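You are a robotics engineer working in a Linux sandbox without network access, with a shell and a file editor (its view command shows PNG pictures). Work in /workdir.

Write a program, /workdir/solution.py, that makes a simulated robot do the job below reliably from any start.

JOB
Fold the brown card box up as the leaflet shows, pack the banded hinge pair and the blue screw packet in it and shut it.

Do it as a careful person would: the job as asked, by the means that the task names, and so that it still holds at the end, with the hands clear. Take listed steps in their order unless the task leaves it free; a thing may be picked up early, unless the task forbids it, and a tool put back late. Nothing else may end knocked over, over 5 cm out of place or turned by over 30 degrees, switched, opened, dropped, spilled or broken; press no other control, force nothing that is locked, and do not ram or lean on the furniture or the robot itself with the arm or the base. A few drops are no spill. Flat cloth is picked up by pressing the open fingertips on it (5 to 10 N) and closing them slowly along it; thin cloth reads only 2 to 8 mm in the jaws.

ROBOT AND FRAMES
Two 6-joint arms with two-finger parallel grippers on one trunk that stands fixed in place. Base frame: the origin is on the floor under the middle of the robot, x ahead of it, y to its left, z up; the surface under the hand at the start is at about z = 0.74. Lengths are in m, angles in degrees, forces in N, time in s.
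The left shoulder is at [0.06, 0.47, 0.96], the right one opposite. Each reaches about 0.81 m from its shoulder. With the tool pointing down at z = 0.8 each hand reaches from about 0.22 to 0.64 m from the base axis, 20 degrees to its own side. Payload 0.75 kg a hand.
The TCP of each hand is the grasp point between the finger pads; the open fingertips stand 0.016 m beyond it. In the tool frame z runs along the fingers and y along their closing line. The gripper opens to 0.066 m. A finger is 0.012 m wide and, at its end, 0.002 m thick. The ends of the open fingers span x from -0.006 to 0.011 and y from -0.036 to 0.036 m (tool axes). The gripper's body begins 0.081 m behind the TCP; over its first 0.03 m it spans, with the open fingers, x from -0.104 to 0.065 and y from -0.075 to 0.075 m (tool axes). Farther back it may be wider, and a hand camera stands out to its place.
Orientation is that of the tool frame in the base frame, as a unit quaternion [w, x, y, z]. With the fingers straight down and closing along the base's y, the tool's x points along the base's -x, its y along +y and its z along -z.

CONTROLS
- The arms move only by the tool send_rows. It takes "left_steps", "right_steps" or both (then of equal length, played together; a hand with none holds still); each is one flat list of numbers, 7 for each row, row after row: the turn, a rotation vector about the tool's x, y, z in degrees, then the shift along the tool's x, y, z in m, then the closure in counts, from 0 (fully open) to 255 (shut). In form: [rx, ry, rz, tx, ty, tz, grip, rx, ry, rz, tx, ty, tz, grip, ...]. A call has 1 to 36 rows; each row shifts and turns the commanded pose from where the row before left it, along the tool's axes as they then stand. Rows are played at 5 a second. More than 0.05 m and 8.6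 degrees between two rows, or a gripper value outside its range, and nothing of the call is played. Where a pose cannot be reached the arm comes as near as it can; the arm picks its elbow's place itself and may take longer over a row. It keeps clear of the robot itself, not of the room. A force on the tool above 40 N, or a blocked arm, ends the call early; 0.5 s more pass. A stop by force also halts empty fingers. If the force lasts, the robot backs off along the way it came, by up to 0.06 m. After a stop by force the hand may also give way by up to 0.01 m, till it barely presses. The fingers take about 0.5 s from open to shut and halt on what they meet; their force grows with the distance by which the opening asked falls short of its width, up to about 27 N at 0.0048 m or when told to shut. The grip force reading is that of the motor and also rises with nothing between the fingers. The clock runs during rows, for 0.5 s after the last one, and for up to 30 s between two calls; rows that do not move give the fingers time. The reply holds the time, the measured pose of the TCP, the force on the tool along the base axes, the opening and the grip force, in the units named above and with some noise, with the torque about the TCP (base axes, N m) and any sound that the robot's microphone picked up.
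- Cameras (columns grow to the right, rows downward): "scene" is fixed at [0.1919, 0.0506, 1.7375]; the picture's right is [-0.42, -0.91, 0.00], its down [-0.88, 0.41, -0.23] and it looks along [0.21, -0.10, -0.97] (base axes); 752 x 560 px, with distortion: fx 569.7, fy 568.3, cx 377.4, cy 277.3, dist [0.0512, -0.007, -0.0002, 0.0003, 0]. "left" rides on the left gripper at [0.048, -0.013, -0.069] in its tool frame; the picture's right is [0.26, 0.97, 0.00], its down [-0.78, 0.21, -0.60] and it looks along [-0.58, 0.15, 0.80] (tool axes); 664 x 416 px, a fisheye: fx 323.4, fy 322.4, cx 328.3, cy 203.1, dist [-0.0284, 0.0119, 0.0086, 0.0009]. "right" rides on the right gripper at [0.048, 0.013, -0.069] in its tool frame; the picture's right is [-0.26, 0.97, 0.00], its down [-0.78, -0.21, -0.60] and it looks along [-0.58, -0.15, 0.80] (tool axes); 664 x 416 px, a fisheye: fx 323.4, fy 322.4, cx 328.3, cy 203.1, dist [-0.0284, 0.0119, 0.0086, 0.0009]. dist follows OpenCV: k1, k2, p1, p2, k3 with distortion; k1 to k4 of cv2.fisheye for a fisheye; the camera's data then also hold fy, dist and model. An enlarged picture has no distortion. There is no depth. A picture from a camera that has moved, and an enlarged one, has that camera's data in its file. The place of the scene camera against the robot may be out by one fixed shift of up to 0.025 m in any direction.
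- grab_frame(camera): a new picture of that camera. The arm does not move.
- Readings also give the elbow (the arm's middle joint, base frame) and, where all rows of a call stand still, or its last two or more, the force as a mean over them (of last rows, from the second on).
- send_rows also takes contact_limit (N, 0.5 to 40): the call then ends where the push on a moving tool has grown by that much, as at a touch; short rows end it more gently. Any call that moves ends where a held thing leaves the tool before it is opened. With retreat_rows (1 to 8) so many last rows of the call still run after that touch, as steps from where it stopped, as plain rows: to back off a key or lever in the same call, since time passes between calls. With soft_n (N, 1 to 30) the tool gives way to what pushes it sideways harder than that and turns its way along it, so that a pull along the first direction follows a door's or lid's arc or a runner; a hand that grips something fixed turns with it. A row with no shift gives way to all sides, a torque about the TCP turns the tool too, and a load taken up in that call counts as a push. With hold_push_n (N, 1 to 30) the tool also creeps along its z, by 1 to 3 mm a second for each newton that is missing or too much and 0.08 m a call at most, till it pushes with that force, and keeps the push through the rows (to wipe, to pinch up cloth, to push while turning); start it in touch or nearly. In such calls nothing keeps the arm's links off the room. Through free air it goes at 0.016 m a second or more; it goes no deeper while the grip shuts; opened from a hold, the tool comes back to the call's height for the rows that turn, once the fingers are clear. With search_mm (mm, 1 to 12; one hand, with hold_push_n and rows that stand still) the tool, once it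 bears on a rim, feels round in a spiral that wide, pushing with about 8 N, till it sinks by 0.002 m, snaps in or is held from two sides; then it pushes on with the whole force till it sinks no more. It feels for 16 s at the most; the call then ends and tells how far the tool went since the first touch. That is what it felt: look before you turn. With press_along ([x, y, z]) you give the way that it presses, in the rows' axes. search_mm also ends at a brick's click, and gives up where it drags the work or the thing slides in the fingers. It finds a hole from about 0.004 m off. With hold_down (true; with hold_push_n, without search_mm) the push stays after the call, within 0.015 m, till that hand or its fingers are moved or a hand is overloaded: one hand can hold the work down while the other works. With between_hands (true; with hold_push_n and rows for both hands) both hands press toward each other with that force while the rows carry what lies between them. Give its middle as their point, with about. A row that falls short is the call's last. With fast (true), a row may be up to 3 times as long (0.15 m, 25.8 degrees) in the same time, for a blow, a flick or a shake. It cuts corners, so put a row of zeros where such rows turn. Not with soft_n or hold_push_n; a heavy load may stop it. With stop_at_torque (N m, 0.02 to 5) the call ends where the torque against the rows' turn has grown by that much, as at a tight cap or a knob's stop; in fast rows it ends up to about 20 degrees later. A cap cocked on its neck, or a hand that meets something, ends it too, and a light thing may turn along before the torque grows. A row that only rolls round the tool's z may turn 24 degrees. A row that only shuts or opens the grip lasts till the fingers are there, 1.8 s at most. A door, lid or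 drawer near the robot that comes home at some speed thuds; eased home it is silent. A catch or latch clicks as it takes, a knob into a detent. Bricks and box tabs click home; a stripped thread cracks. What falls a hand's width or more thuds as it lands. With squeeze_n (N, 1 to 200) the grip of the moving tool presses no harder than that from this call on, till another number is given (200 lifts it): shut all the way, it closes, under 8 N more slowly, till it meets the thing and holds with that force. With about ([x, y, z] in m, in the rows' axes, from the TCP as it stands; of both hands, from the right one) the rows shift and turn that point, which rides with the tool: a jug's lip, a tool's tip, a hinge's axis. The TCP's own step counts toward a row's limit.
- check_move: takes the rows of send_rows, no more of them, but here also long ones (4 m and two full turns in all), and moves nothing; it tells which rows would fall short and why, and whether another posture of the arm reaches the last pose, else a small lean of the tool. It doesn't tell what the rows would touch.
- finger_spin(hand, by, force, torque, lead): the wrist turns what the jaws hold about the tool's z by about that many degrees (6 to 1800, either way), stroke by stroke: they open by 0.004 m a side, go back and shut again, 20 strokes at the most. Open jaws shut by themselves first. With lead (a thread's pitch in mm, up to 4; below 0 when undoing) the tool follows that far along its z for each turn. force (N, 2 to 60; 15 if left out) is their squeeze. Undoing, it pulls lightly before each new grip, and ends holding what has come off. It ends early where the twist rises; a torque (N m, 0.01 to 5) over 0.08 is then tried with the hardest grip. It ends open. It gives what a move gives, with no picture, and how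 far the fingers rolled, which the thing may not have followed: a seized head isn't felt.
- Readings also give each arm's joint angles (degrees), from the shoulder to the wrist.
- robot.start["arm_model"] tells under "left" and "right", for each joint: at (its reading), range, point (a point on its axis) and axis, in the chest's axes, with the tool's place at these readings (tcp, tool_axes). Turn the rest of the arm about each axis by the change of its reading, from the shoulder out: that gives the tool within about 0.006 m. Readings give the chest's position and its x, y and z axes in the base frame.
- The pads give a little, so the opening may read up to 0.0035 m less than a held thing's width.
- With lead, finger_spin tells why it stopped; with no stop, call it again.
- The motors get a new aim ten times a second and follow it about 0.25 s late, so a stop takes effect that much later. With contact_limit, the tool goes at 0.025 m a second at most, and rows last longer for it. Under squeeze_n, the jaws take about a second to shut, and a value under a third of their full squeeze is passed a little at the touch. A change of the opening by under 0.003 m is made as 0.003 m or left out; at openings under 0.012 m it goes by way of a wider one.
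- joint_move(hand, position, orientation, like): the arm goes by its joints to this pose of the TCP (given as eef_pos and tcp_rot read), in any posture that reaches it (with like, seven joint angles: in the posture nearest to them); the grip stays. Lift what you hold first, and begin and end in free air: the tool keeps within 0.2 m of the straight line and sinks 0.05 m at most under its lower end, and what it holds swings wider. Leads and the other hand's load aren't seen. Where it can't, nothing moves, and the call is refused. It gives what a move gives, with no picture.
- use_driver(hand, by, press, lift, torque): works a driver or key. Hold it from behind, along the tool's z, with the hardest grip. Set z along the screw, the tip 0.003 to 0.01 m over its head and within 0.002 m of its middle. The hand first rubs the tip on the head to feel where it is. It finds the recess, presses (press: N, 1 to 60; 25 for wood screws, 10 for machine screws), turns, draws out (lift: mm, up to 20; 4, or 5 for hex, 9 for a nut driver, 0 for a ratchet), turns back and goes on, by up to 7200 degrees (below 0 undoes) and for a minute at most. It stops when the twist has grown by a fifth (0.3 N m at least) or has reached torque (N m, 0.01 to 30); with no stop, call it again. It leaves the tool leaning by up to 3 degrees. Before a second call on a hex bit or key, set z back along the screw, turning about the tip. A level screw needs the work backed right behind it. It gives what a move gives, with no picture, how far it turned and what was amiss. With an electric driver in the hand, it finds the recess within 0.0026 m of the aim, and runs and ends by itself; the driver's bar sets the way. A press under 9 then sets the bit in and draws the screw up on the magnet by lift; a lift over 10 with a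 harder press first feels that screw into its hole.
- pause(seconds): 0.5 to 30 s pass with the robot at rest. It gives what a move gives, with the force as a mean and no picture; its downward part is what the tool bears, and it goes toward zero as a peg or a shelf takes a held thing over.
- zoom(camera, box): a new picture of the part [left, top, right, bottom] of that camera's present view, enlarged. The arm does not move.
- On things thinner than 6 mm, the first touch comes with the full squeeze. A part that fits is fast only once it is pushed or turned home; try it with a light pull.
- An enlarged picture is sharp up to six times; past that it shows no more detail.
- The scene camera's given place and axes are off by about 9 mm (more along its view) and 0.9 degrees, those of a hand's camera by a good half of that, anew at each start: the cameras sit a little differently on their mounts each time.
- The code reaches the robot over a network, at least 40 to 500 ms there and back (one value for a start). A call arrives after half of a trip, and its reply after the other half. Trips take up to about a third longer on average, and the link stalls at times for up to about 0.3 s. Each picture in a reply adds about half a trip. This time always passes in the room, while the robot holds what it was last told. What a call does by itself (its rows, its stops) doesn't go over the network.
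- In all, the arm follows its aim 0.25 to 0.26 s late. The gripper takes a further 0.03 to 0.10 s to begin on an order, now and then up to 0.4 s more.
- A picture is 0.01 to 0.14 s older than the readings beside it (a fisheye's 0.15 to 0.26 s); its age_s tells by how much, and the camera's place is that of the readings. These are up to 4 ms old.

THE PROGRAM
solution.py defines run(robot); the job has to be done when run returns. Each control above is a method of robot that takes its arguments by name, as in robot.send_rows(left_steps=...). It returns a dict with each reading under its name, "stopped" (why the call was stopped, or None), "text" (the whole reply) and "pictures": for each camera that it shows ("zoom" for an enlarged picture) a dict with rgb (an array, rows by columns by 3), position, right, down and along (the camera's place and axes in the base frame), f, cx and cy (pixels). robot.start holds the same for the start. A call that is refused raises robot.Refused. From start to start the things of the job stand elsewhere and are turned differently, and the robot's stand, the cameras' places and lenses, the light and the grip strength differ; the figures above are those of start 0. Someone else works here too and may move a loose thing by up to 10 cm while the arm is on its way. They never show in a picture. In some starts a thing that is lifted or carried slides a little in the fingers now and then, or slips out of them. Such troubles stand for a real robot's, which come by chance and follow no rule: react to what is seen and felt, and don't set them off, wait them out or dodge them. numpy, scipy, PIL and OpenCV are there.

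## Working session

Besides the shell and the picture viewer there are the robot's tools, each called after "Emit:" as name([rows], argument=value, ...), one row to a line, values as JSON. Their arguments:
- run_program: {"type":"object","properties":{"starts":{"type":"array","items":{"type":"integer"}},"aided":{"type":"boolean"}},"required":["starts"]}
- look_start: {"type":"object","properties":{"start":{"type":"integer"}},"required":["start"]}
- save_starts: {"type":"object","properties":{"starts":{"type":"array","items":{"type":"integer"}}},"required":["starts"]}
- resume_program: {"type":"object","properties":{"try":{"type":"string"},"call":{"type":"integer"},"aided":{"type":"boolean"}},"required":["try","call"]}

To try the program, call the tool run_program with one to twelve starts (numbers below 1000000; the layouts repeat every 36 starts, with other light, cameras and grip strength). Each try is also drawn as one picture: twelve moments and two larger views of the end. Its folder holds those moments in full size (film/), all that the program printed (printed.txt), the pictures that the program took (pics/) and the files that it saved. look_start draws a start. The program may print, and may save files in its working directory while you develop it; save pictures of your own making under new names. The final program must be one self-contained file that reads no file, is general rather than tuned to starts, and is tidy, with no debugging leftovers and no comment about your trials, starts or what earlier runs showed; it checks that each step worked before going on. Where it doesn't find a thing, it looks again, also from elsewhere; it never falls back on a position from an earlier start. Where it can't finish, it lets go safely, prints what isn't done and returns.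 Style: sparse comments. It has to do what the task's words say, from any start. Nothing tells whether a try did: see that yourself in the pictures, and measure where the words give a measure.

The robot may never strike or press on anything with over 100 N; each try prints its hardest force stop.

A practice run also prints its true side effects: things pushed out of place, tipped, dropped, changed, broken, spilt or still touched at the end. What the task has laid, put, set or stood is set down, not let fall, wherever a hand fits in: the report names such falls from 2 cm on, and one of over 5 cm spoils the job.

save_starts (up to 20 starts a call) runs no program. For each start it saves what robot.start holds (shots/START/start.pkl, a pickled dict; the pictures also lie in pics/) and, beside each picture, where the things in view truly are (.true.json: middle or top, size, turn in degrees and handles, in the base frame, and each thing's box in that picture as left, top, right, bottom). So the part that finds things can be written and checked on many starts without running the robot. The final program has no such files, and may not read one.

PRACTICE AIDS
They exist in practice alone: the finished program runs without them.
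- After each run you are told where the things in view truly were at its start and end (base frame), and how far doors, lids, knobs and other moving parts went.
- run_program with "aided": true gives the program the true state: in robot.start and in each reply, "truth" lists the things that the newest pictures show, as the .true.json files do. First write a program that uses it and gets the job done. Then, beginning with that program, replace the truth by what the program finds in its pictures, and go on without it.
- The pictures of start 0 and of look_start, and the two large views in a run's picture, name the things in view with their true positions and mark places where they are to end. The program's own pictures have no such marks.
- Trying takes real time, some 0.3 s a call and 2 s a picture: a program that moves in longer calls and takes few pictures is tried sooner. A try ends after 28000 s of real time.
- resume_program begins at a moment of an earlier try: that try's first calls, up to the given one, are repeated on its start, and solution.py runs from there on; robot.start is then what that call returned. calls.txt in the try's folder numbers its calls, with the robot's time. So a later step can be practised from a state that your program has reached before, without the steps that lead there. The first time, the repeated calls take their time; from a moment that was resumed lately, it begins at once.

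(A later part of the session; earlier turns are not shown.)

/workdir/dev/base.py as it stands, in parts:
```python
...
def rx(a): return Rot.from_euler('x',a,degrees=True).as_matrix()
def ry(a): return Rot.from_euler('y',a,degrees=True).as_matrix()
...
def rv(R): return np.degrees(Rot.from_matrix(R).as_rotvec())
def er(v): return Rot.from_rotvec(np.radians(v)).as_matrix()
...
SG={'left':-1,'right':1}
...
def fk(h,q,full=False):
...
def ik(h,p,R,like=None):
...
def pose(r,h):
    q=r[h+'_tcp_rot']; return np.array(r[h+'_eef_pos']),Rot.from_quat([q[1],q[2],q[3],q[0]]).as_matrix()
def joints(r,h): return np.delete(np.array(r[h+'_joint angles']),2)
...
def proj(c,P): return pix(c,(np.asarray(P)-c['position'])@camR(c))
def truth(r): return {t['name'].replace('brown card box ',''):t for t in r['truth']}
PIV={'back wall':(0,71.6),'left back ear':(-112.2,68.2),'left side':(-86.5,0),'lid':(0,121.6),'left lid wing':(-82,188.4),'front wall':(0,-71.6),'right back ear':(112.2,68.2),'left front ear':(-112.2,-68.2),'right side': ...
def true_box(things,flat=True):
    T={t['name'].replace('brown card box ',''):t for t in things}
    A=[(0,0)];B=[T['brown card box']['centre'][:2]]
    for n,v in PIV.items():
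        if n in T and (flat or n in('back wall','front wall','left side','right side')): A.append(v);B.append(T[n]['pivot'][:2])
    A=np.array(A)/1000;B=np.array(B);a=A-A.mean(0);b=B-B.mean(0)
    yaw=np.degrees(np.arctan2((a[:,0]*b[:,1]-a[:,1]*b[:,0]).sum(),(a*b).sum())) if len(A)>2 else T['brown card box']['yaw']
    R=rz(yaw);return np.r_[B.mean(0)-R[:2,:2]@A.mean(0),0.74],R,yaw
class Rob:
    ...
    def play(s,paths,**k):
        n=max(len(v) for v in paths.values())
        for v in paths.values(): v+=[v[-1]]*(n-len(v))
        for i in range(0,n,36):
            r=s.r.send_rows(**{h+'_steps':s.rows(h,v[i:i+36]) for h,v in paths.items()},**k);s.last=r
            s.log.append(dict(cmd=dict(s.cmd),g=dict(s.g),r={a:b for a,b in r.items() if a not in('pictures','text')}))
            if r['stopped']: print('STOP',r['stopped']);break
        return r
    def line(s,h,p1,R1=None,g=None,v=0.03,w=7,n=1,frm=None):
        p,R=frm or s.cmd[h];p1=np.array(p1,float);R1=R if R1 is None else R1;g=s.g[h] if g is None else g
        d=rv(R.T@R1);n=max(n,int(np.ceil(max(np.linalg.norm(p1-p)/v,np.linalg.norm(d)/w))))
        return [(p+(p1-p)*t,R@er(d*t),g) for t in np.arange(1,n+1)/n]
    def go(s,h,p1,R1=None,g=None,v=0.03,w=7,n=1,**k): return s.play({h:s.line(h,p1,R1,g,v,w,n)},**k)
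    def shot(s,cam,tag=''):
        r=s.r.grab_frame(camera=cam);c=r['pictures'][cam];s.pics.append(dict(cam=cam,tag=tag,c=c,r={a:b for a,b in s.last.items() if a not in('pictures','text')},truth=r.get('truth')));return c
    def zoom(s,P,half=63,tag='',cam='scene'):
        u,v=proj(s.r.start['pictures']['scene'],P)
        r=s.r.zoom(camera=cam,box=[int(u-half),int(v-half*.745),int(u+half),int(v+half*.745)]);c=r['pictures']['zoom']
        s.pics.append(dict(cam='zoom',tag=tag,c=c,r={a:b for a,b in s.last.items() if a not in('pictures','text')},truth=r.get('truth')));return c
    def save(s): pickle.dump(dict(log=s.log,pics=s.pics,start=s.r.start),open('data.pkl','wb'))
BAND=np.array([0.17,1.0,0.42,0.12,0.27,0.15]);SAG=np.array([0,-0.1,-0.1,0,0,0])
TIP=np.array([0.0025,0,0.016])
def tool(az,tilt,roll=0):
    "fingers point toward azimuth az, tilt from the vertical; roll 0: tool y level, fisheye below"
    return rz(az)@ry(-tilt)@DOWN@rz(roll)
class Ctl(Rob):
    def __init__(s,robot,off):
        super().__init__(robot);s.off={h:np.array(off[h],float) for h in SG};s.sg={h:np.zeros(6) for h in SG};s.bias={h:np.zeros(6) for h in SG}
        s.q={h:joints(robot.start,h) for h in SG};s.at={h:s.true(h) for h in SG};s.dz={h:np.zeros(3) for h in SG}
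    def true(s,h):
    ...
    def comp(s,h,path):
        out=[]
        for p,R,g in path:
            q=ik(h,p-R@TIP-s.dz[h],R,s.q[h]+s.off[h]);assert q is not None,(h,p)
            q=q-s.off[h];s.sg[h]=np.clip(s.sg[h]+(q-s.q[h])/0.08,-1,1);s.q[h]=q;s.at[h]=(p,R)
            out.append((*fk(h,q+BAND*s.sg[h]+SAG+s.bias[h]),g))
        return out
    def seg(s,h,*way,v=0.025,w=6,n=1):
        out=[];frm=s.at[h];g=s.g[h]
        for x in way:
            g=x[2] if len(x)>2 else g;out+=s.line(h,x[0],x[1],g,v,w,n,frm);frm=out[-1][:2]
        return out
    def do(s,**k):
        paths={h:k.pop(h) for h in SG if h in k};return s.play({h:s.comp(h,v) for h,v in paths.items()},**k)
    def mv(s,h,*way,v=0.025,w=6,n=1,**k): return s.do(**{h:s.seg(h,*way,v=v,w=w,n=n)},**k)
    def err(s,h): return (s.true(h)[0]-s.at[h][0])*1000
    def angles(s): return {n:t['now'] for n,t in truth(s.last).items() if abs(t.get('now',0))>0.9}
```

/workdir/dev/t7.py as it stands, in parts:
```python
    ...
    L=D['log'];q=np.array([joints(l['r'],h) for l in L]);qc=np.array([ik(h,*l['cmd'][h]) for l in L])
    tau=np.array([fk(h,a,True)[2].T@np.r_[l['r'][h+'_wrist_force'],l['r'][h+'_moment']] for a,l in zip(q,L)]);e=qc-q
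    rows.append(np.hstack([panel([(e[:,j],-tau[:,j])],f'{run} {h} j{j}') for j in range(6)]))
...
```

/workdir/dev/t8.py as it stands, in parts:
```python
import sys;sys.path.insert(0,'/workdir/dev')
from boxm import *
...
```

View /tmp/a.png

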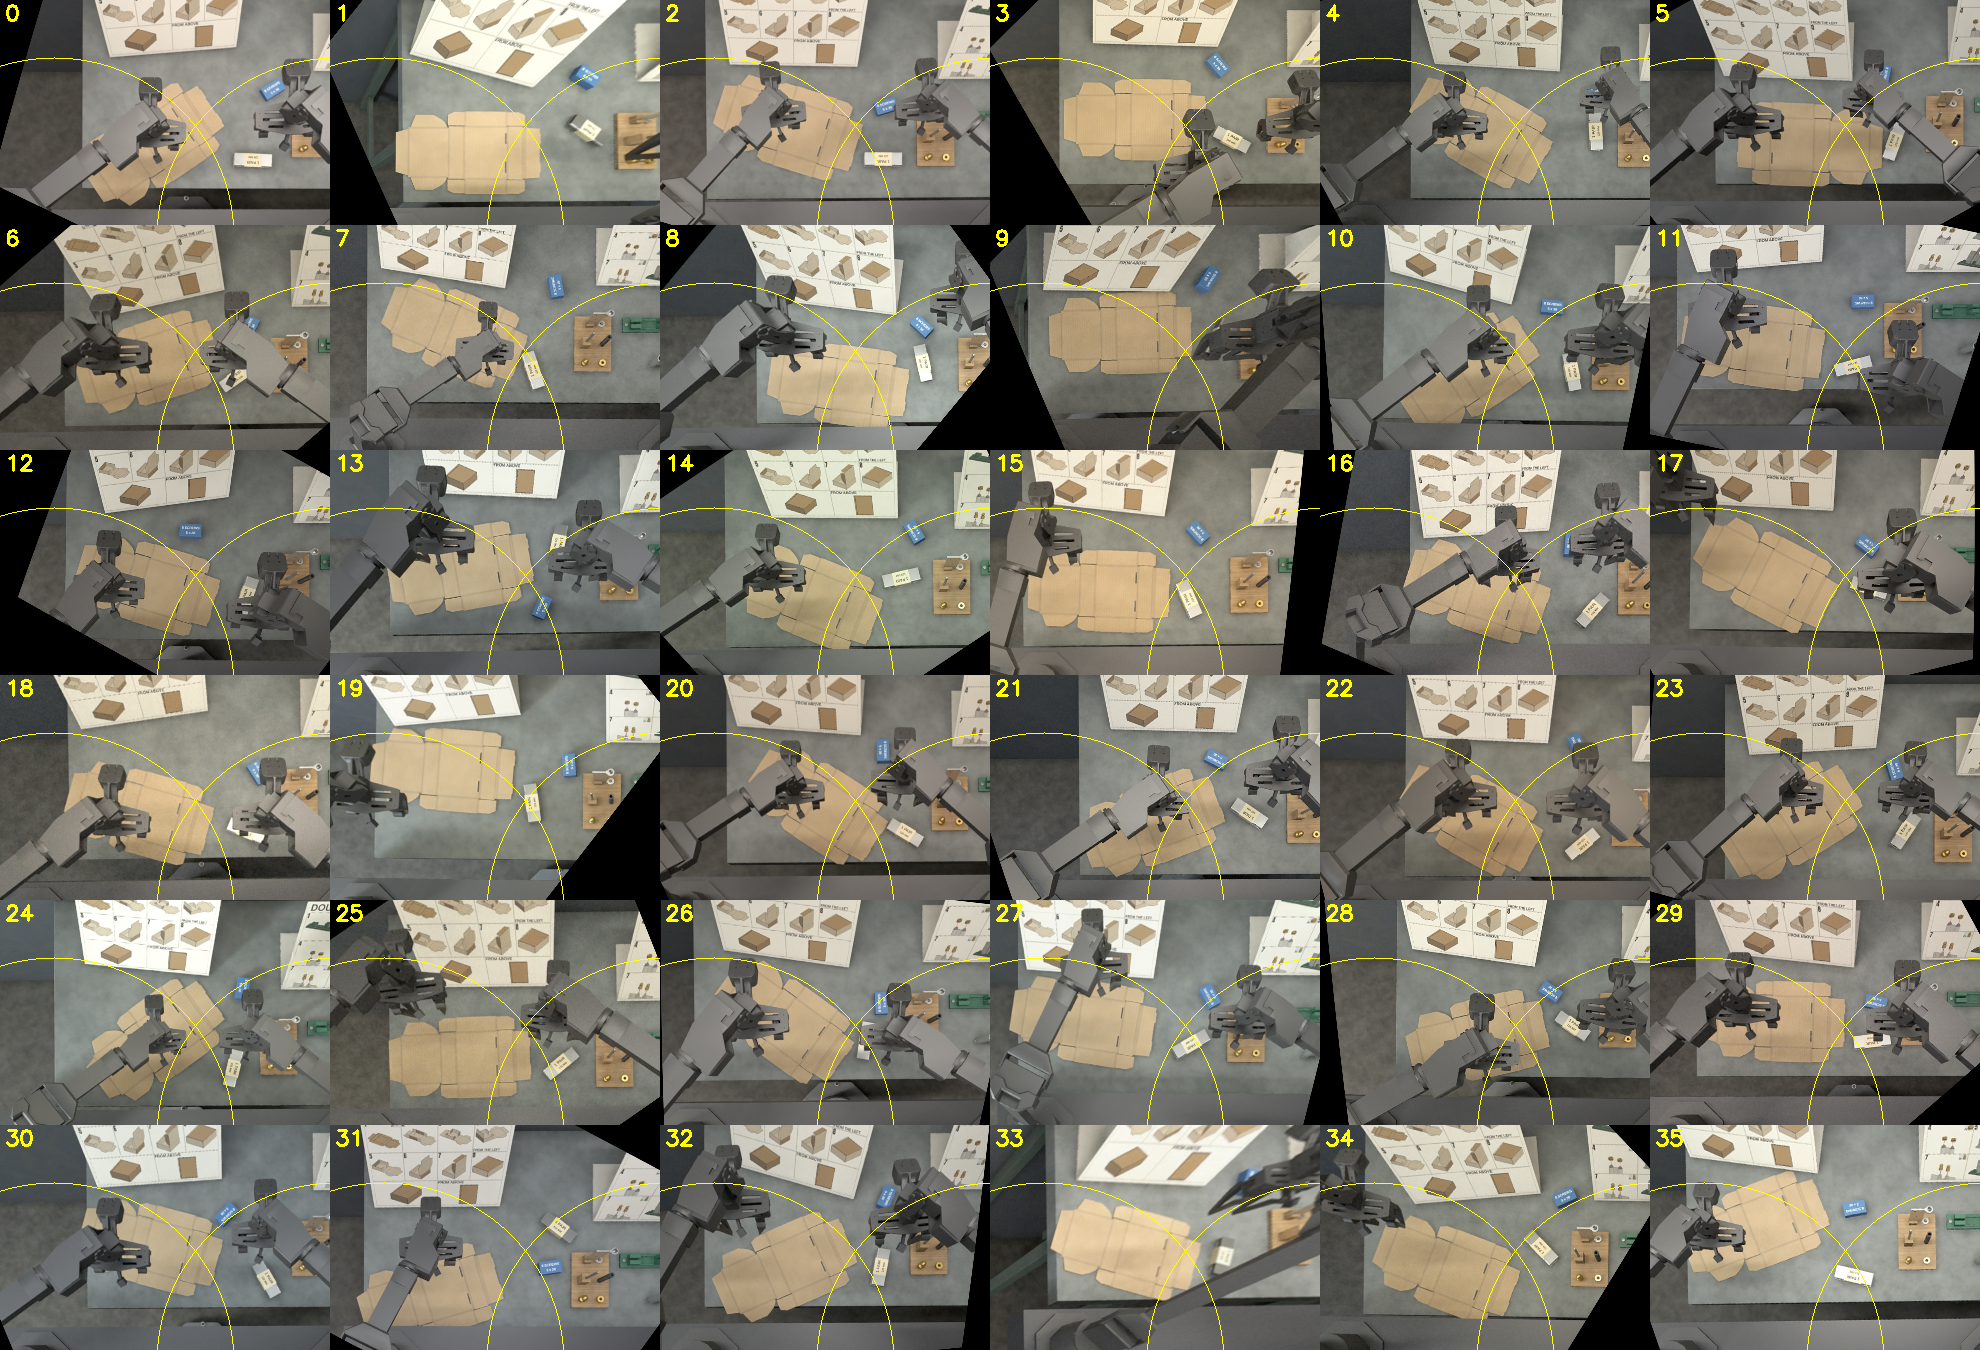

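```bash
cd /workdir; python3 - <<'E'
s=open('dev/base.py').read()
s=s.replace("""        for p,R,g in path:
            q=ik(h,p-R@TIP""","""        for p,R,g,*F in path:
            q=ik(h,p-R@TIP""")
s=s.replace("""            out.append((*fk(h,q+BAND*s.sg[h]+SAG+s.bias[h]),g))""","""            d=0
            if F:
                d=fk(h,q,True)[2].T@np.r_[F[0],np.cross(R@TIP,F[0])]/STIFF
            s.F[h]=np.array(F[0],float) if F else np.zeros(3)
            out.append((*fk(h,q+BAND*s.sg[h]+SAG+s.bias[h]+d),g))""")
s=s.replace("TIP=np","STIFF=np.array([4.5,7,3.8,1.3,2.5,0.25])\nTIP=np")
s=s.replace("s.dz={h:np.zeros(3) for h in SG}","s.dz={h:np.zeros(3) for h in SG};s.F={h:np.zeros(3) for h in SG}")
s=s.replace("""        out=[];frm=s.at[h];g=s.g[h]
        for x in way:
            g=x[2] if len(x)>2 else g;out+=s.line(h,x[0],x[1],g,v,w,n,frm);frm=out[-1][:2]
""","""        out=[];frm=s.at[h];g=s.g[h];F=s.F[h]
        for x in way:
            g=x[2] if len(x)>2 and x[2] is not None else g;F1=np.array(x[3],float) if len(x)>3 else np.zeros(3)
            l=s.line(h,x[0],x[1],g,v,w,n,frm);out+=[(*a,F+(F1-F)*(i+1)/len(l)) for i,a in enumerate(l)];frm=out[-1][:2];F=F1
""")
open('dev/base.py','w').write(s)
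E
cat > solution.py <<'E'
import sys;sys.path.insert(0,'/workdir/dev')
from base import *
np.set_printoptions(precision=1)
def run(robot):
    b=Ctl(robot,{'left':[-0.84,-0.38,0.43,2.25,0.49,4.42],'right':[-0.36,0.1,-0.75,1.01,1.49,2.87]})
    c,B,yaw=true_box(robot.start['truth']);W=lambda x,y,z:c+B@[x,y,z]/1000
    def rep(t,h): print(t,h[0],'e',b.err(h),'F',b.last[h+'_wrist_force'],b.angles(),truth(b.last)['brown card box']['centre'],truth(b.last)['brown card box']['yaw'])
    RH=B@tool(75,45);RL=B@ry(15)@tool(-90,0,0)
    b.do(left=b.seg('left',(W(112,20,120),RL,0)),right=b.seg('right',(W(-30,-25,40),RH,0)))
    b.mv('right',(W(-30,-25,7),RH),v=0.01);rep('touch','right')
    for f in(5,10,16): b.mv('right',(W(-30,-25,7),RH,0,[0,0,-f]),n=2);rep(f'hold {f}','right')
    F=lambda x,z,f=(0,0,0):(W(x,20,z)+RL@[0,0.033,0]*-np.sign((B.T@RL[:,1])[0]),RL,0,B@f)
    for z in(12,4,1): b.mv('left',F(144,z,(0,0,-2*(z==1))),v=0.015);rep(f'down {z}','left')
    b.mv('left',F(137,1,(0,0,-1)),v=0.003);rep('in','left')
    b.mv('left',F(137,1,(-7,0,-1)),n=3);rep('push','left')
    b.shot('left')
    def arc(a,r,N=0,T=0):
        u=np.array([np.cos(np.radians(a)),0,np.sin(np.radians(a))]);t=np.array([-u[2],0,u[0]])
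        return F(86.5+r*u[0]+1*u[2],1.5+r*u[2]-u[0],-N*u+T*t)
    for a in(3,6,10,15,20,30): b.mv('left',arc(a,50,7,2),v=0.002);rep(f'arc {a}','left')
    b.shot('left');b.zoom(W(90,0,20),90)
    for a,r in((40,46),(50,42),(60,40),(75,40),(90,40)): b.mv('left',arc(a,r,0,2),v=0.004);rep(f'arc {a}','left')
    b.shot('left');b.zoom(W(90,0,20),90)
    for top in(90,105,120,135):
        b.mv('left',*[arc(a,40,0,2) for a in range(80,top+1,5)],v=0.006);rep(f'to {top}','left')
        b.mv('left',*[arc(a,40) for a in range(top,10,-10)],v=0.01);rep(f'back','left')
        b.last=robot.pause(seconds=3);rep('later','left')
        b.mv('left',*[arc(a,40) for a in range(20,80,10)],v=0.01)
    b.shot('left');b.zoom(W(90,0,20),90)
    b.save()
E
```

```text
(no output)
```

Emit:
run_program(starts=[25], aided=true)

```text
start 25: the program ran to its end; ended at 68 s after 44 calls; force stops 0; side effects: pk box is still touched; picture: runs/009_start25/film.png
truly, at the start (base frame, m): brown card box middle [0.354, 0.162, 0.741], turned 1.0 degrees; banded hinge pair middle [0.326, -0.119, 0.749], turned -51.0 degrees; brown card box inside top [0.354, 0.164, 0.743], turned 1.0 degrees; blue screw packet middle [0.49, -0.056, 0.751], turned 145.0 degrees; steel rod middle [0.337, -0.268, 0.809], turned -90.0 degrees; brown card box back wall middle [0.352, 0.259, 0.741], turned to -0.0 degrees (shut 90.0, open 0.0); brown card box inner wall middle [0.358, 0.009, 0.741], turned to -0.0 degrees (shut 90.0, open 0.0); brown card box right back ear middle [0.463, 0.261, 0.741], turned to 0.0 degrees (shut 90.0, open 0.0); brown card box right side middle [0.466, 0.164, 0.741], turned to -0.0 degrees (shut 90.0, open 0.0); brown card box wall top middle [0.357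, 0.037, 0.741], turned to -0.0 degrees (shut 90.0, open 0.0); lugged wing middle [0.405, -0.304, 0.805], turned 90.0 degrees; brown card box front wall middle [0.356, 0.065, 0.741], turned to -0.0 degrees (shut 90.0, open 0.0); brown card box lid middle [0.35, 0.35, 0.741], turned to -0.0 degrees (shut 90.0, open 0.0); brass finial middle [0.274, -0.268, 0.769], turned -90.0 degrees; brown card box right lid wing middle [0.451, 0.355, 0.741], turned to 0.0 degrees (shut 90.0, open 0.0); brown card box left front ear middle [0.245, 0.062, 0.741], turned to -0.0 degrees (shut 90.0, open 0.0)
truly, at the end (base frame, m): brown card box middle [0.351, 0.163, 0.741], turned 3.0 degrees; banded hinge pair middle [0.326, -0.119, 0.749], turned -51.0 degrees; brown card box inside top [0.351, 0.165, 0.743], turned 3.0 degrees; blue screw packet middle [0.49, -0.056, 0.751], turned 145.0 degrees; brown card box front wall middle [0.356, 0.066, 0.741], turned to 0.0 degrees (shut 90.0, open 0.0); brown card box right side middle [0.463, 0.168, 0.741], turned to 0.0 degrees (shut 90.0, open 0.0); brown card box wall top middle [0.357, 0.038, 0.742], turned to -0.0 degrees (shut 90.0, open 0.0); brown card box left side middle [0.24, 0.157, 0.742], turned to 0.1 degrees (shut 90.0, open 0.0); brown card box right back ear middle [0.458, 0.265, 0.742], turned to 0.0 degrees (shut 90.0, open 0.0); brown card box left front ear middle [0.245, 0.06, 0.742], turned to 0.0 degrees (shut 90.0, open 0.0); brown card box inner wall middle [0.359, 0.01, 0.742], turned to -0.0 degrees (shut 90.0, open 0.0); brown card box back wall middle [0.346, 0.26, 0.741], turned to 0.0 degrees (shut 90.0, open 0.0); brown card box right front ear middle [0.467, 0.071, 0.742], turned to 0.0 degrees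 (shut 90.0, open 0.0); brown card box left back ear middle [0.235, 0.254, 0.742], turned to 0.0 degrees (shut 90.0, open 0.0); brown card box right lid wing middle [0.443, 0.359, 0.742], turned to 0.0 degrees (shut 90.0, open 0.0); brown card box lid middle [0.342, 0.351, 0.742], turned to -0.0 degrees (shut 90.0, open 0.0)
truly, parts that move: brown card box back wall turns from 90 (shut) to 0 (open) degrees: -0 at the start, -0 to -0 on the way, 0 at the end; brown card box inner wall turns from 90 (shut) to 0 (open) degrees: -0 at the start, -0 to -0 on the way, -0 at the end; brown card box right back ear turns from 90 (shut) to 0 (open) degrees: 0 at the start, 0 to 0 on the way, 0 at the end; brown card box right side turns from 90 (shut) to 0 (open) degrees: -0 at the start, -0 to 9.2 on the way, 0 at the end; brown card box wall top turns from 90 (shut) to 0 (open) degrees: -0 at the start, -0 to -0 on the way, -0 at the end; brown card box front wall turns from 90 (shut) to 0 (open) degrees: -0 at the start, -0 to -0 on the way, 0 at the end; brown card box lid turns from 90 (shut) to 0 (open) degrees: -0 at the start, -0 to -0 on the way, -0 at the end; brown card box right lid wing turns from 90 (shut) to 0 (open) degrees: 0 at the start, 0 to 0 on the way, 0 at the end
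touch r e [3.3 0.8 1.1] F [-3.5, -2.3, 4.2] {} [0.355, 0.163, 0.741] 1.0
hold 5 r e [3.5 0.7 0.6] F [1.1, 1.1, 5.9] {} [0.355, 0.163, 0.741] 1.0
hold 10 r e [3.2 0.8 0.2] F [1.3, 3.3, 10.3] {} [0.355, 0.163, 0.741] 2.0
hold 16 r e [3.2 0.3 0. ] F [1.8, 2.8, 12.8] {} [0.355, 0.163, 0.741] 1.0
down 12 l e [-0.6 -0.8 -1. ] F [1.6, 0.3, 2.2] {} [0.355, 0.163, 0.741] 1.0
down 4 l e [-1.1 -0.9 -0.6] F [1.7, -0.6, 1.2] {} [0.355, 0.163, 0.741] 2.0
down 1 l e [-1.  -1.   0.4] F [-0.4, 2.7, 8.5] {} [0.355, 0.163, 0.741] 2.0
in l e [ 4.3 -0.5  0.4] F [9.6, -5.5, 2.2] {} [0.355, 0.163, 0.741] 2.0
push l e [ 0.6 -0.6  0.4] F [9.2, -1.7, 3.2] {} [0.355, 0.163, 0.741] 2.0
arc 3 l e [-1.8 -1.1 -1.4] F [9.8, -3.7, -1.8] {} [0.355, 0.163, 0.741] 2.0
arc 6 l e [-2.6 -0.7 -3.7] F [11.2, -3.1, -2.8] {} [0.355, 0.163, 0.741] 2.0
arc 10 l e [-3.6  0.7 -5.8] F [8.0, 0.6, -2.9] {'right side': 1.4} [0.353, 0.163, 0.741] 2.0
arc 15 l e [-3.3  1.4 -7.6] F [10.8, -3.4, -3.6] {'right side': 4.4} [0.353, 0.163, 0.741] 2.0
arc 20 l e [-3.2  1.7 -7.5] F [13.1, -3.9, -4.3] {'right side': 9.2} [0.352, 0.163, 0.741] 2.0
arc 30 l e [-10.3  -1.8  -9.3] F [5.2, -3.4, -2.1] {} [0.351, 0.163, 0.741] 3.0
arc 40 l e [-2.  -2.  -5.3] F [6.6, -3.3, -1.4] {} [0.351, 0.163, 0.741] 3.0
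arc 50 l e [-2.5 -0.9 -6.4] F [5.7, -5.2, -1.7] {} [0.351, 0.163, 0.741] 3.0
arc 60 l e [-1.8 -0.  -5.8] F [5.1, -4.3, -1.6] {} [0.351, 0.163, 0.741] 3.0
arc 75 l e [-2.2 -0.8 -5. ] F [5.2, -3.1, -0.9] {} [0.351, 0.163, 0.741] 3.0
arc 90 l e [-2.3 -0.3 -6.5] F [5.3, -3.3, -2.2] {} [0.351, 0.163, 0.741] 3.0
to 90 l e [-2.6 -0.6 -6.4] F [5.4, -3.6, -2.0] {} [0.351, 0.163, 0.741] 3.0
back l e [ 0.5 -1.9 -0.5] F [-5.0, 3.2, 1.2] {} [0.351, 0.163, 0.741] 3.0
later l e [ 1.5 -2.1 -0.3] F [-4.0, 2.8, 1.6] {} [0.351, 0.163, 0.741] 3.0
to 105 l e [-2.7  0.2 -4.9] F [5.1, -3.2, -2.0] {} [0.351, 0.163, 0.741] 3.0
back l e [ 0.5 -0.4 -0.7] F [-5.7, 2.4, 0.7] {} [0.351, 0.163, 0.741] 3.0
later l e [ 1.6 -0.4 -1. ] F [-2.7, 2.7, 1.4] {} [0.351, 0.163, 0.741] 3.0
to 120 l e [-2.6  0.4 -5.2] F [4.7, -2.9, -1.7] {} [0.351, 0.163, 0.741] 3.0
back l e [-1.  -0.5 -1.3] F [-5.2, 3.4, 1.6] {} [0.351, 0.163, 0.741] 3.0
later l e [-0.1 -0.9 -1.2] F [-4.1, 2.8, 1.1] {} [0.351, 0.163, 0.741] 3.0
to 135 l e [-2.  -0.3 -3.9] F [4.4, -3.0, -1.4] {} [0.351, 0.163, 0.741] 3.0
back l e [ 0.1 -1.5  0.1] F [-5.6, 3.2, 1.6] {} [0.351, 0.163, 0.741] 3.0
later l e [ 1.3 -2.1 -0.3] F [-4.7, 2.6, 1.3] {} [0.351, 0.163, 0.741] 3.0
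```

```bash
cd /workdir; cat > dev/t9.py <<'E'
import sys;sys.path.insert(0,'/workdir/dev')
from base import *
np.set_printoptions(precision=2)
D=pickle.load(open(f'runs/{sys.argv[1]}/data.pkl','rb'));h=sys.argv[2];q0=None
for l in D['log'][int(sys.argv[3]):int(sys.argv[4])]:
    q=joints(l['r'],h);qc=ik(h,*l['cmd'][h]);P,R=pose(l['r'],h)
    if q0 is not None: print('dq',q-q0,'e',qc-q,'tau',-fk(h,q,True)[2].T@np.r_[l['r'][h+'_wrist_force'],l['r'][h+'_moment']],'cart',(P-l['cmd'][h][0])*1000)
    q0=q
print(q)
E
python3 dev/t9.py 009_start25 left 4 30
```

```text
dq [  0.1   7.7   5.1   0.  -13.1  -1.6] e [-0.06  0.7   0.5   0.32 -0.42 -0.33] tau [ 0.61  1.22  0.78  0.19  0.04 -0.04] cart [ 3.63 -1.54  8.26]
dq [ 0.   0.7  0.2  0.1 -1.  -0.1] e [-0.06  0.82  0.33  0.25 -0.27 -0.36] tau [ 0.24  0.85  0.75  0.07  0.2  -0.  ] cart [ 3.3  -1.72  8.65]
dq [ 0.   0.2  0.   0.  -0.2  0. ] e [-0.06  1.08  0.44  0.24 -0.42 -0.41] tau [ 1.03  3.95  1.36  0.36 -0.66 -0.07] cart [ 4.27 -2.49 11.35]
dq [ 0.  -0.7  1.3  0.1 -1.   0. ] e [ 0.36 -1.5   1.54  0.29 -0.68  0.07] tau [0.48 3.29 4.17 0.09 2.08 0.02] cart [ 3.32  2.22 -6.84]
dq [ 0.2 -0.5  1.2  0.3 -0.5  0.1] e [ 0.63 -0.82  0.87  0.58  0.31  0.03] tau [ 1.98  3.56  3.86  0.74  1.84 -0.02] cart [ 7.47  4.22 -3.78]
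dq [ 0.1 -0.2  0.4  0.3  0.1 -0.2] e [ 0.56 -1.12  0.5   0.33  0.84  0.28] tau [1.34 1.35 3.25 0.41 2.3  0.02] cart [ 5.52  3.81 -8.24]
dq [ 0.  -0.1  0.   0.   0.2  0. ] e [ 0.58 -1.3   0.58  0.31  0.99  0.33] tau [1.98 1.09 3.38 0.62 2.6  0.05] cart [  5.28   3.89 -10.3 ]
dq [ 0.  -0.1  0.1 -0.1  0.5  0. ] e [ 0.61 -1.6   0.64  0.39  0.78  0.4 ] tau [2.55 0.13 1.81 0.98 1.72 0.02] cart [  4.74   5.03 -12.03]
dq [ 0.  -0.3  0.  -0.1  0.5  0. ] e [ 0.66 -1.84  0.94  0.49  0.58  0.49] tau [1.71 0.57 3.08 0.64 2.55 0.05] cart [  5.28   5.53 -13.28]
dq [ 0.  -0.7  0.5  0.   0.1  0.1] e [ 0.73 -1.74  0.85  0.5   0.72  0.5 ] tau [2.18 0.57 3.61 0.73 2.98 0.05] cart [  5.74   5.66 -12.67]
dq [ 0.9 -1.1  1.2  0.4  0.9  0.6] e [ 0.03 -1.95  0.76  0.12  0.08  0.13] tau [0.17 0.24 1.73 0.03 1.43 0.03] cart [ -0.88   1.64 -13.71]
dq [ 0.1 -1.8  1.5 -0.2 -0.9  0.2] e [ 0.03 -2.26  1.1   0.01 -0.67  0.23] tau [ 0.66  0.49  2.01  0.1   1.39 -0.02] cart [ -1.85   1.57 -14.1 ]
dq [ 0.5 -1.7  2.9  0.  -1.3  0.3] e [ 0.05 -2.08  0.68  0.18 -0.32  0.25] tau [-0.37  0.39  2.09 -0.24  1.44  0.04] cart [ -1.84   2.56 -14.72]
dq [ 0.3 -1.3  1.9  0.  -0.6  0.3] e [ 0.21 -2.06  0.8   0.32 -0.44  0.24] tau [-0.14  0.26  1.8  -0.11  1.26 -0.01] cart [ -0.8    3.3  -13.74]
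dq [ 0.8 -2.   2.8  0.2 -1.   0.5] e [ 0.05 -1.85  0.66  0.31 -0.3   0.17] tau [0.34 0.51 1.81 0.11 1.15 0.02] cart [ -0.73   2.3  -12.31]
dq [ 0.7 -1.5  2.9  0.2 -1.5  0.5] e [ 0.05 -1.93  0.56  0.33 -0.04  0.1 ] tau [ 0.34 -0.07  1.62  0.11  1.22  0.01] cart [ -0.54   2.58 -13.31]
dq [-0.1  0.  -0.2  0.3  0.3 -0.3] e [ 0.15 -1.93  0.76  0.03 -0.34  0.4 ] tau [0.25 0.02 1.71 0.03 1.22 0.04] cart [ -0.74   2.38 -13.21]
dq [ -2.4   7.9 -10.9  -1.1   2.8  -1.4] e [-0.32  0.38  0.44  0.07 -0.99 -0.34] tau [-0.18 -0.59 -1.8  -0.02 -1.29 -0.02] cart [-1.4  -2.9   5.36]
dq [ 1.4 -5.6  6.6  0.3 -0.7  1.1] e [ 0.1  -2.06  1.24  0.37 -1.01  0.11] tau [-0.06  0.17  1.81 -0.07  1.3   0.02] cart [ -0.07   2.72 -11.85]
dq [ 1.8 -3.6  6.9  0.7 -3.3  1.1] e [ 0.08 -1.89  0.92  0.37 -0.68  0.  ] tau [ 0.32 -0.02  1.61  0.12  1.16  0.04] cart [ -0.65   2.75 -11.26]
dq [ -3.4   9.6 -13.5  -0.9   3.6  -2.6] e [-0.18  0.48  0.15 -0.04 -0.81 -0.03] tau [-0.69 -0.83 -1.92 -0.19 -1.25 -0.01] cart [-1.4  -1.45  5.14]
dq [ 1.5 -5.8  6.6  0.3 -0.4  1.3] e [ 0.2  -2.26  1.24  0.27 -0.91  0.31] tau [0.38 0.55 2.   0.05 1.26 0.02] cart [  0.23   3.12 -12.75]
dq [ 2.5 -4.7  9.5  0.9 -5.   1.5] e [ 0.17 -1.84  0.85  0.31 -0.63  0.12] tau [0.32 0.04 1.51 0.14 1.02 0.06] cart [ -0.67   2.73 -11.16]
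dq [ -3.8   9.9 -15.4  -1.2   5.4  -2.7] e [-0.32  0.58 -0.26 -0.03 -0.59 -0.04] tau [-0.17 -0.5  -1.87  0.   -1.4  -0.02] cart [-2.9  -1.5   4.56]
dq [ 1.5 -5.   5.5  0.1 -0.2  1.5] e [ 0.   -2.46  1.64  0.47 -1.11  0.01] tau [ 0.28 -0.12  1.59  0.07  1.25  0.  ] cart [ -0.37   1.42 -13.05]
[ 35.5  44.1  75.    6.5  73.7 -62. ]
```

```bash
cd /workdir; cat > solution.py <<'E'
import sys;sys.path.insert(0,'/workdir/dev')
from base import *
np.set_printoptions(precision=2)
def run(robot):
    b=Rob(robot);h='left';R=ry(15)@tool(-90,0,0);P=np.array([0.47,0.2,0.80])
    def rep(t):
        p,Q=pose(b.last,h);print(t,(p-b.cmd[h][0])*1000,rv(Q@b.cmd[h][1].T),ik(h,*b.cmd[h])-joints(b.last,h))
    def cyc(t):
        b.go(h,P+[-.03,0,.04],R,v=0.01);b.go(h,P+[-.03,0,.04],R,n=2);rep(t+' up  ');b.go(h,P,R,v=0.01);b.go(h,P,R,n=2);rep(t+' down')
    b.go(h,P+[0,0,.06],R);b.go(h,P,R,v=0.01);rep('first')
    cyc('a');cyc('b')
    b.go(h,P+[0,0,.01],R@rx(2),n=30);b.go(h,P,R,n=3);cyc('tiny')
    rng=np.random.default_rng(0)
    b.play({h:[(P+rng.normal(size=3)*0.006,R@er(rng.normal(size=3)*1.2),0) for i in range(30)]});cyc('jerky')
    b.go(h,P+[0,0,-.04],R,v=0.01);b.go(h,P+[0,0,-.062],R,v=0.005);rep('press');print(b.last['left_wrist_force']);b.go(h,P,R,v=0.01);cyc('pressed');cyc('again')
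    b.last=robot.pause(seconds=10);rep('pause');cyc('paused')
    b.last=robot.joint_move(hand=h,position=list(P),orientation=list(Rot.from_matrix(R).as_quat()[[3,0,1,2]]));rep('jm');cyc('jm')
    b.save()
E
```

```text
(no output)
```

Emit:
run_program(starts=[25], aided=true)

```text
start 25: the program ran to its end; ended at 80 s after 42 calls; force stops 0; side effects: none; picture: runs/010_start25/film.png
truly, at the start (base frame, m): brown card box middle [0.354, 0.162, 0.741], turned 1.0 degrees; banded hinge pair middle [0.326, -0.119, 0.749], turned -51.0 degrees; brown card box inside top [0.354, 0.164, 0.743], turned 1.0 degrees; blue screw packet middle [0.49, -0.056, 0.751], turned 145.0 degrees; steel rod middle [0.337, -0.268, 0.809], turned -90.0 degrees; brown card box back wall middle [0.352, 0.259, 0.741], turned to -0.0 degrees (shut 90.0, open 0.0); brown card box inner wall middle [0.358, 0.009, 0.741], turned to -0.0 degrees (shut 90.0, open 0.0); brown card box right back ear middle [0.463, 0.261, 0.741], turned to 0.0 degrees (shut 90.0, open 0.0); brown card box right side middle [0.466, 0.164, 0.741], turned to -0.0 degrees (shut 90.0, open 0.0); brown card box wall top middle [0.357, 0.037, 0.741], turned to -0.0 degrees (shut 90.0, open 0.0); lugged wing middle [0.405, -0.304, 0.805], turned 90.0 degrees; brown card box front wall middle [0.356, 0.065, 0.741], turned to -0.0 degrees (shut 90.0, open 0.0); brown card box lid middle [0.35, 0.35, 0.741], turned to -0.0 degrees (shut 90.0, open 0.0); brass finial middle [0.274, -0.268, 0.769], turned -90.0 degrees; brown card box right lid wing middle [0.451, 0.355, 0.741], turned to 0.0 degrees (shut 90.0, open 0.0); brown card box left front ear middle [0.245, 0.062, 0.741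], turned to -0.0 degrees (shut 90.0, open 0.0)
truly, at the end (base frame, m): brown card box middle [0.354, 0.162, 0.741], turned 1.0 degrees; banded hinge pair middle [0.326, -0.119, 0.749], turned -51.0 degrees; brown card box inside top [0.354, 0.164, 0.743], turned 1.0 degrees; blue screw packet middle [0.49, -0.056, 0.751], turned 145.0 degrees; brown card box right side middle [0.466, 0.164, 0.741], turned to -0.0 degrees (shut 90.0, open 0.0); brown card box right back ear middle [0.463, 0.261, 0.741], turned to 0.0 degrees (shut 90.0, open 0.0); brown card box back wall middle [0.352, 0.259, 0.741], turned to -0.0 degrees (shut 90.0, open 0.0); brown card box right front ear middle [0.468, 0.067, 0.741], turned to -0.0 degrees (shut 90.0, open 0.0); brown card box right lid wing middle [0.451, 0.355, 0.741], turned to 0.0 degrees (shut 90.0, open 0.0); brown card box front wall middle [0.356, 0.065, 0.741], turned to -0.0 degrees (shut 90.0, open 0.0); brown card box lid middle [0.35, 0.35, 0.741], turned to -0.0 degrees (shut 90.0, open 0.0); brown card box wall top middle [0.357, 0.037, 0.741], turned to -0.0 degrees (shut 90.0, open 0.0); brown card box inner wall middle [0.358, 0.009, 0.741], turned to -0.0 degrees (shut 90.0, open 0.0); leaflet middle [0.687, 0.115, 0.873], turned -90.0 degrees; brown card box left side middle [0.243, 0.159, 0.741], turned to -0.0 degrees (shut 90.0, open 0.0); brown card box left back ear middle [0.24, 0.255, 0.741], turned to 0.0 degrees (shut 90.0, open 0.0)
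truly, parts that move: brown card box back wall turns from 90 (shut) to 0 (open) degrees: -0 at the start, -0 to -0 on the way, -0 at the end; brown card box inner wall turns from 90 (shut) to 0 (open) degrees: -0 at the start, -0 to -0 on the way, -0 at the end; brown card box right back ear turns from 90 (shut) to 0 (open) degrees: 0 at the start, 0 to 0 on the way, 0 at the end; brown card box right side turns from 90 (shut) to 0 (open) degrees: -0 at the start, -0 to -0 on the way, -0 at the end; brown card box wall top turns from 90 (shut) to 0 (open) degrees: -0 at the start, -0 to -0 on the way, -0 at the end; brown card box front wall turns from 90 (shut) to 0 (open) degrees: -0 at the start, -0 to -0 on the way, -0 at the end; brown card box lid turns from 90 (shut) to 0 (open) degrees: -0 at the start, -0 to -0 on the way, -0 at the end; brown card box right lid wing turns from 90 (shut) to 0 (open) degrees: 0 at the start, 0 to 0 on the way, 0 at the end
first [ 2.5 -3.   8.4] [-0.31 -0.86  0.12] [-0.18  0.62  0.68  0.16 -0.48 -0.37]
a up   [  0.7   1.2 -13.3] [0.83 0.93 0.14] [ 0.02 -2.04  0.84  0.24  0.   -0.03]
a down [-2.7 -1.7  3.7] [ 0.02 -0.05  0.16] [-0.28  0.62 -0.52 -0.04 -0.08 -0.37]
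b up   [ -1.7   1.9 -14.1] [0.82 1.1  0.05] [ 0.02 -1.74  0.14  0.24  0.2  -0.03]
b down [-2.7 -3.2  3.6] [ 0.02 -0.21  0.16] [-0.48  0.62 -0.32 -0.04  0.02 -0.57]
tiny up   [ -0.8   1.4 -13.5] [ 0.73  1.17 -0.01] [ 0.12 -1.94  0.44  0.04  0.    0.17]
tiny down [-0.9 -2.3  3.1] [-0.24  0.03  0.03] [-0.18  0.22  0.18 -0.14 -0.38 -0.17]
jerky up   [ -1.1   1.1 -14. ] [0.44 1.34 0.27] [ 0.12 -1.94  0.44 -0.26  0.1   0.17]
jerky down [-3.1 -1.6  3.7] [-0.38  0.19  0.21] [-0.18  0.72 -0.62 -0.34 -0.08 -0.17]
press [ 1.  -2.1 24.1] [-0.19 -0.37  1.01] [-0.08  2.71 -0.23 -0.1  -1.99 -1.21]
[-17.4, 10.8, 25.9]
pressed up   [ -0.2   1.4 -13.3] [ 0.65  1.09 -0.  ] [ 0.12 -1.84  0.44  0.04  0.1   0.17]
pressed down [-2.4 -2.2  3.3] [-0.15  0.12  0.1 ] [-0.28  0.52 -0.42 -0.24 -0.08 -0.17]
again up   [ -0.7   2.9 -14.1] [0.74 1.18 0.07] [ 0.22 -1.84  0.24  0.04  0.1   0.27]
again down [-1.5 -2.3  3.3] [-0.32 -0.05  0.04] [-0.18  0.52 -0.22 -0.24 -0.08 -0.17]
pause [-0.2 -2.4  3.1] [-0.32 -0.05  0.04] [-0.18  0.32  0.18 -0.24 -0.18 -0.17]
paused up   [ -0.1   1.7 -14.4] [ 0.65  1.09 -0.  ] [ 0.12 -2.04  0.54  0.04  0.2   0.27]
paused down [-3.1 -0.5  4.3] [-0.16  0.11  0.02] [-0.08  0.92 -0.82 -0.24 -0.08 -0.07]
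jm [-4.6  2.  -4.8] [ 0.55  0.69 -0.15] [-0.08 -0.18 -0.82  0.16  0.02  0.03]
jm up   [ -2.3   4.3 -22.4] [1.32 1.75 0.07] [ 0.22 -2.74  0.14  0.24  0.4   0.17]
jm down [-5.9  2.  -5. ] [0.5  0.94 0.1 ] [-0.18  0.02 -1.12 -0.04  0.22 -0.17]
```

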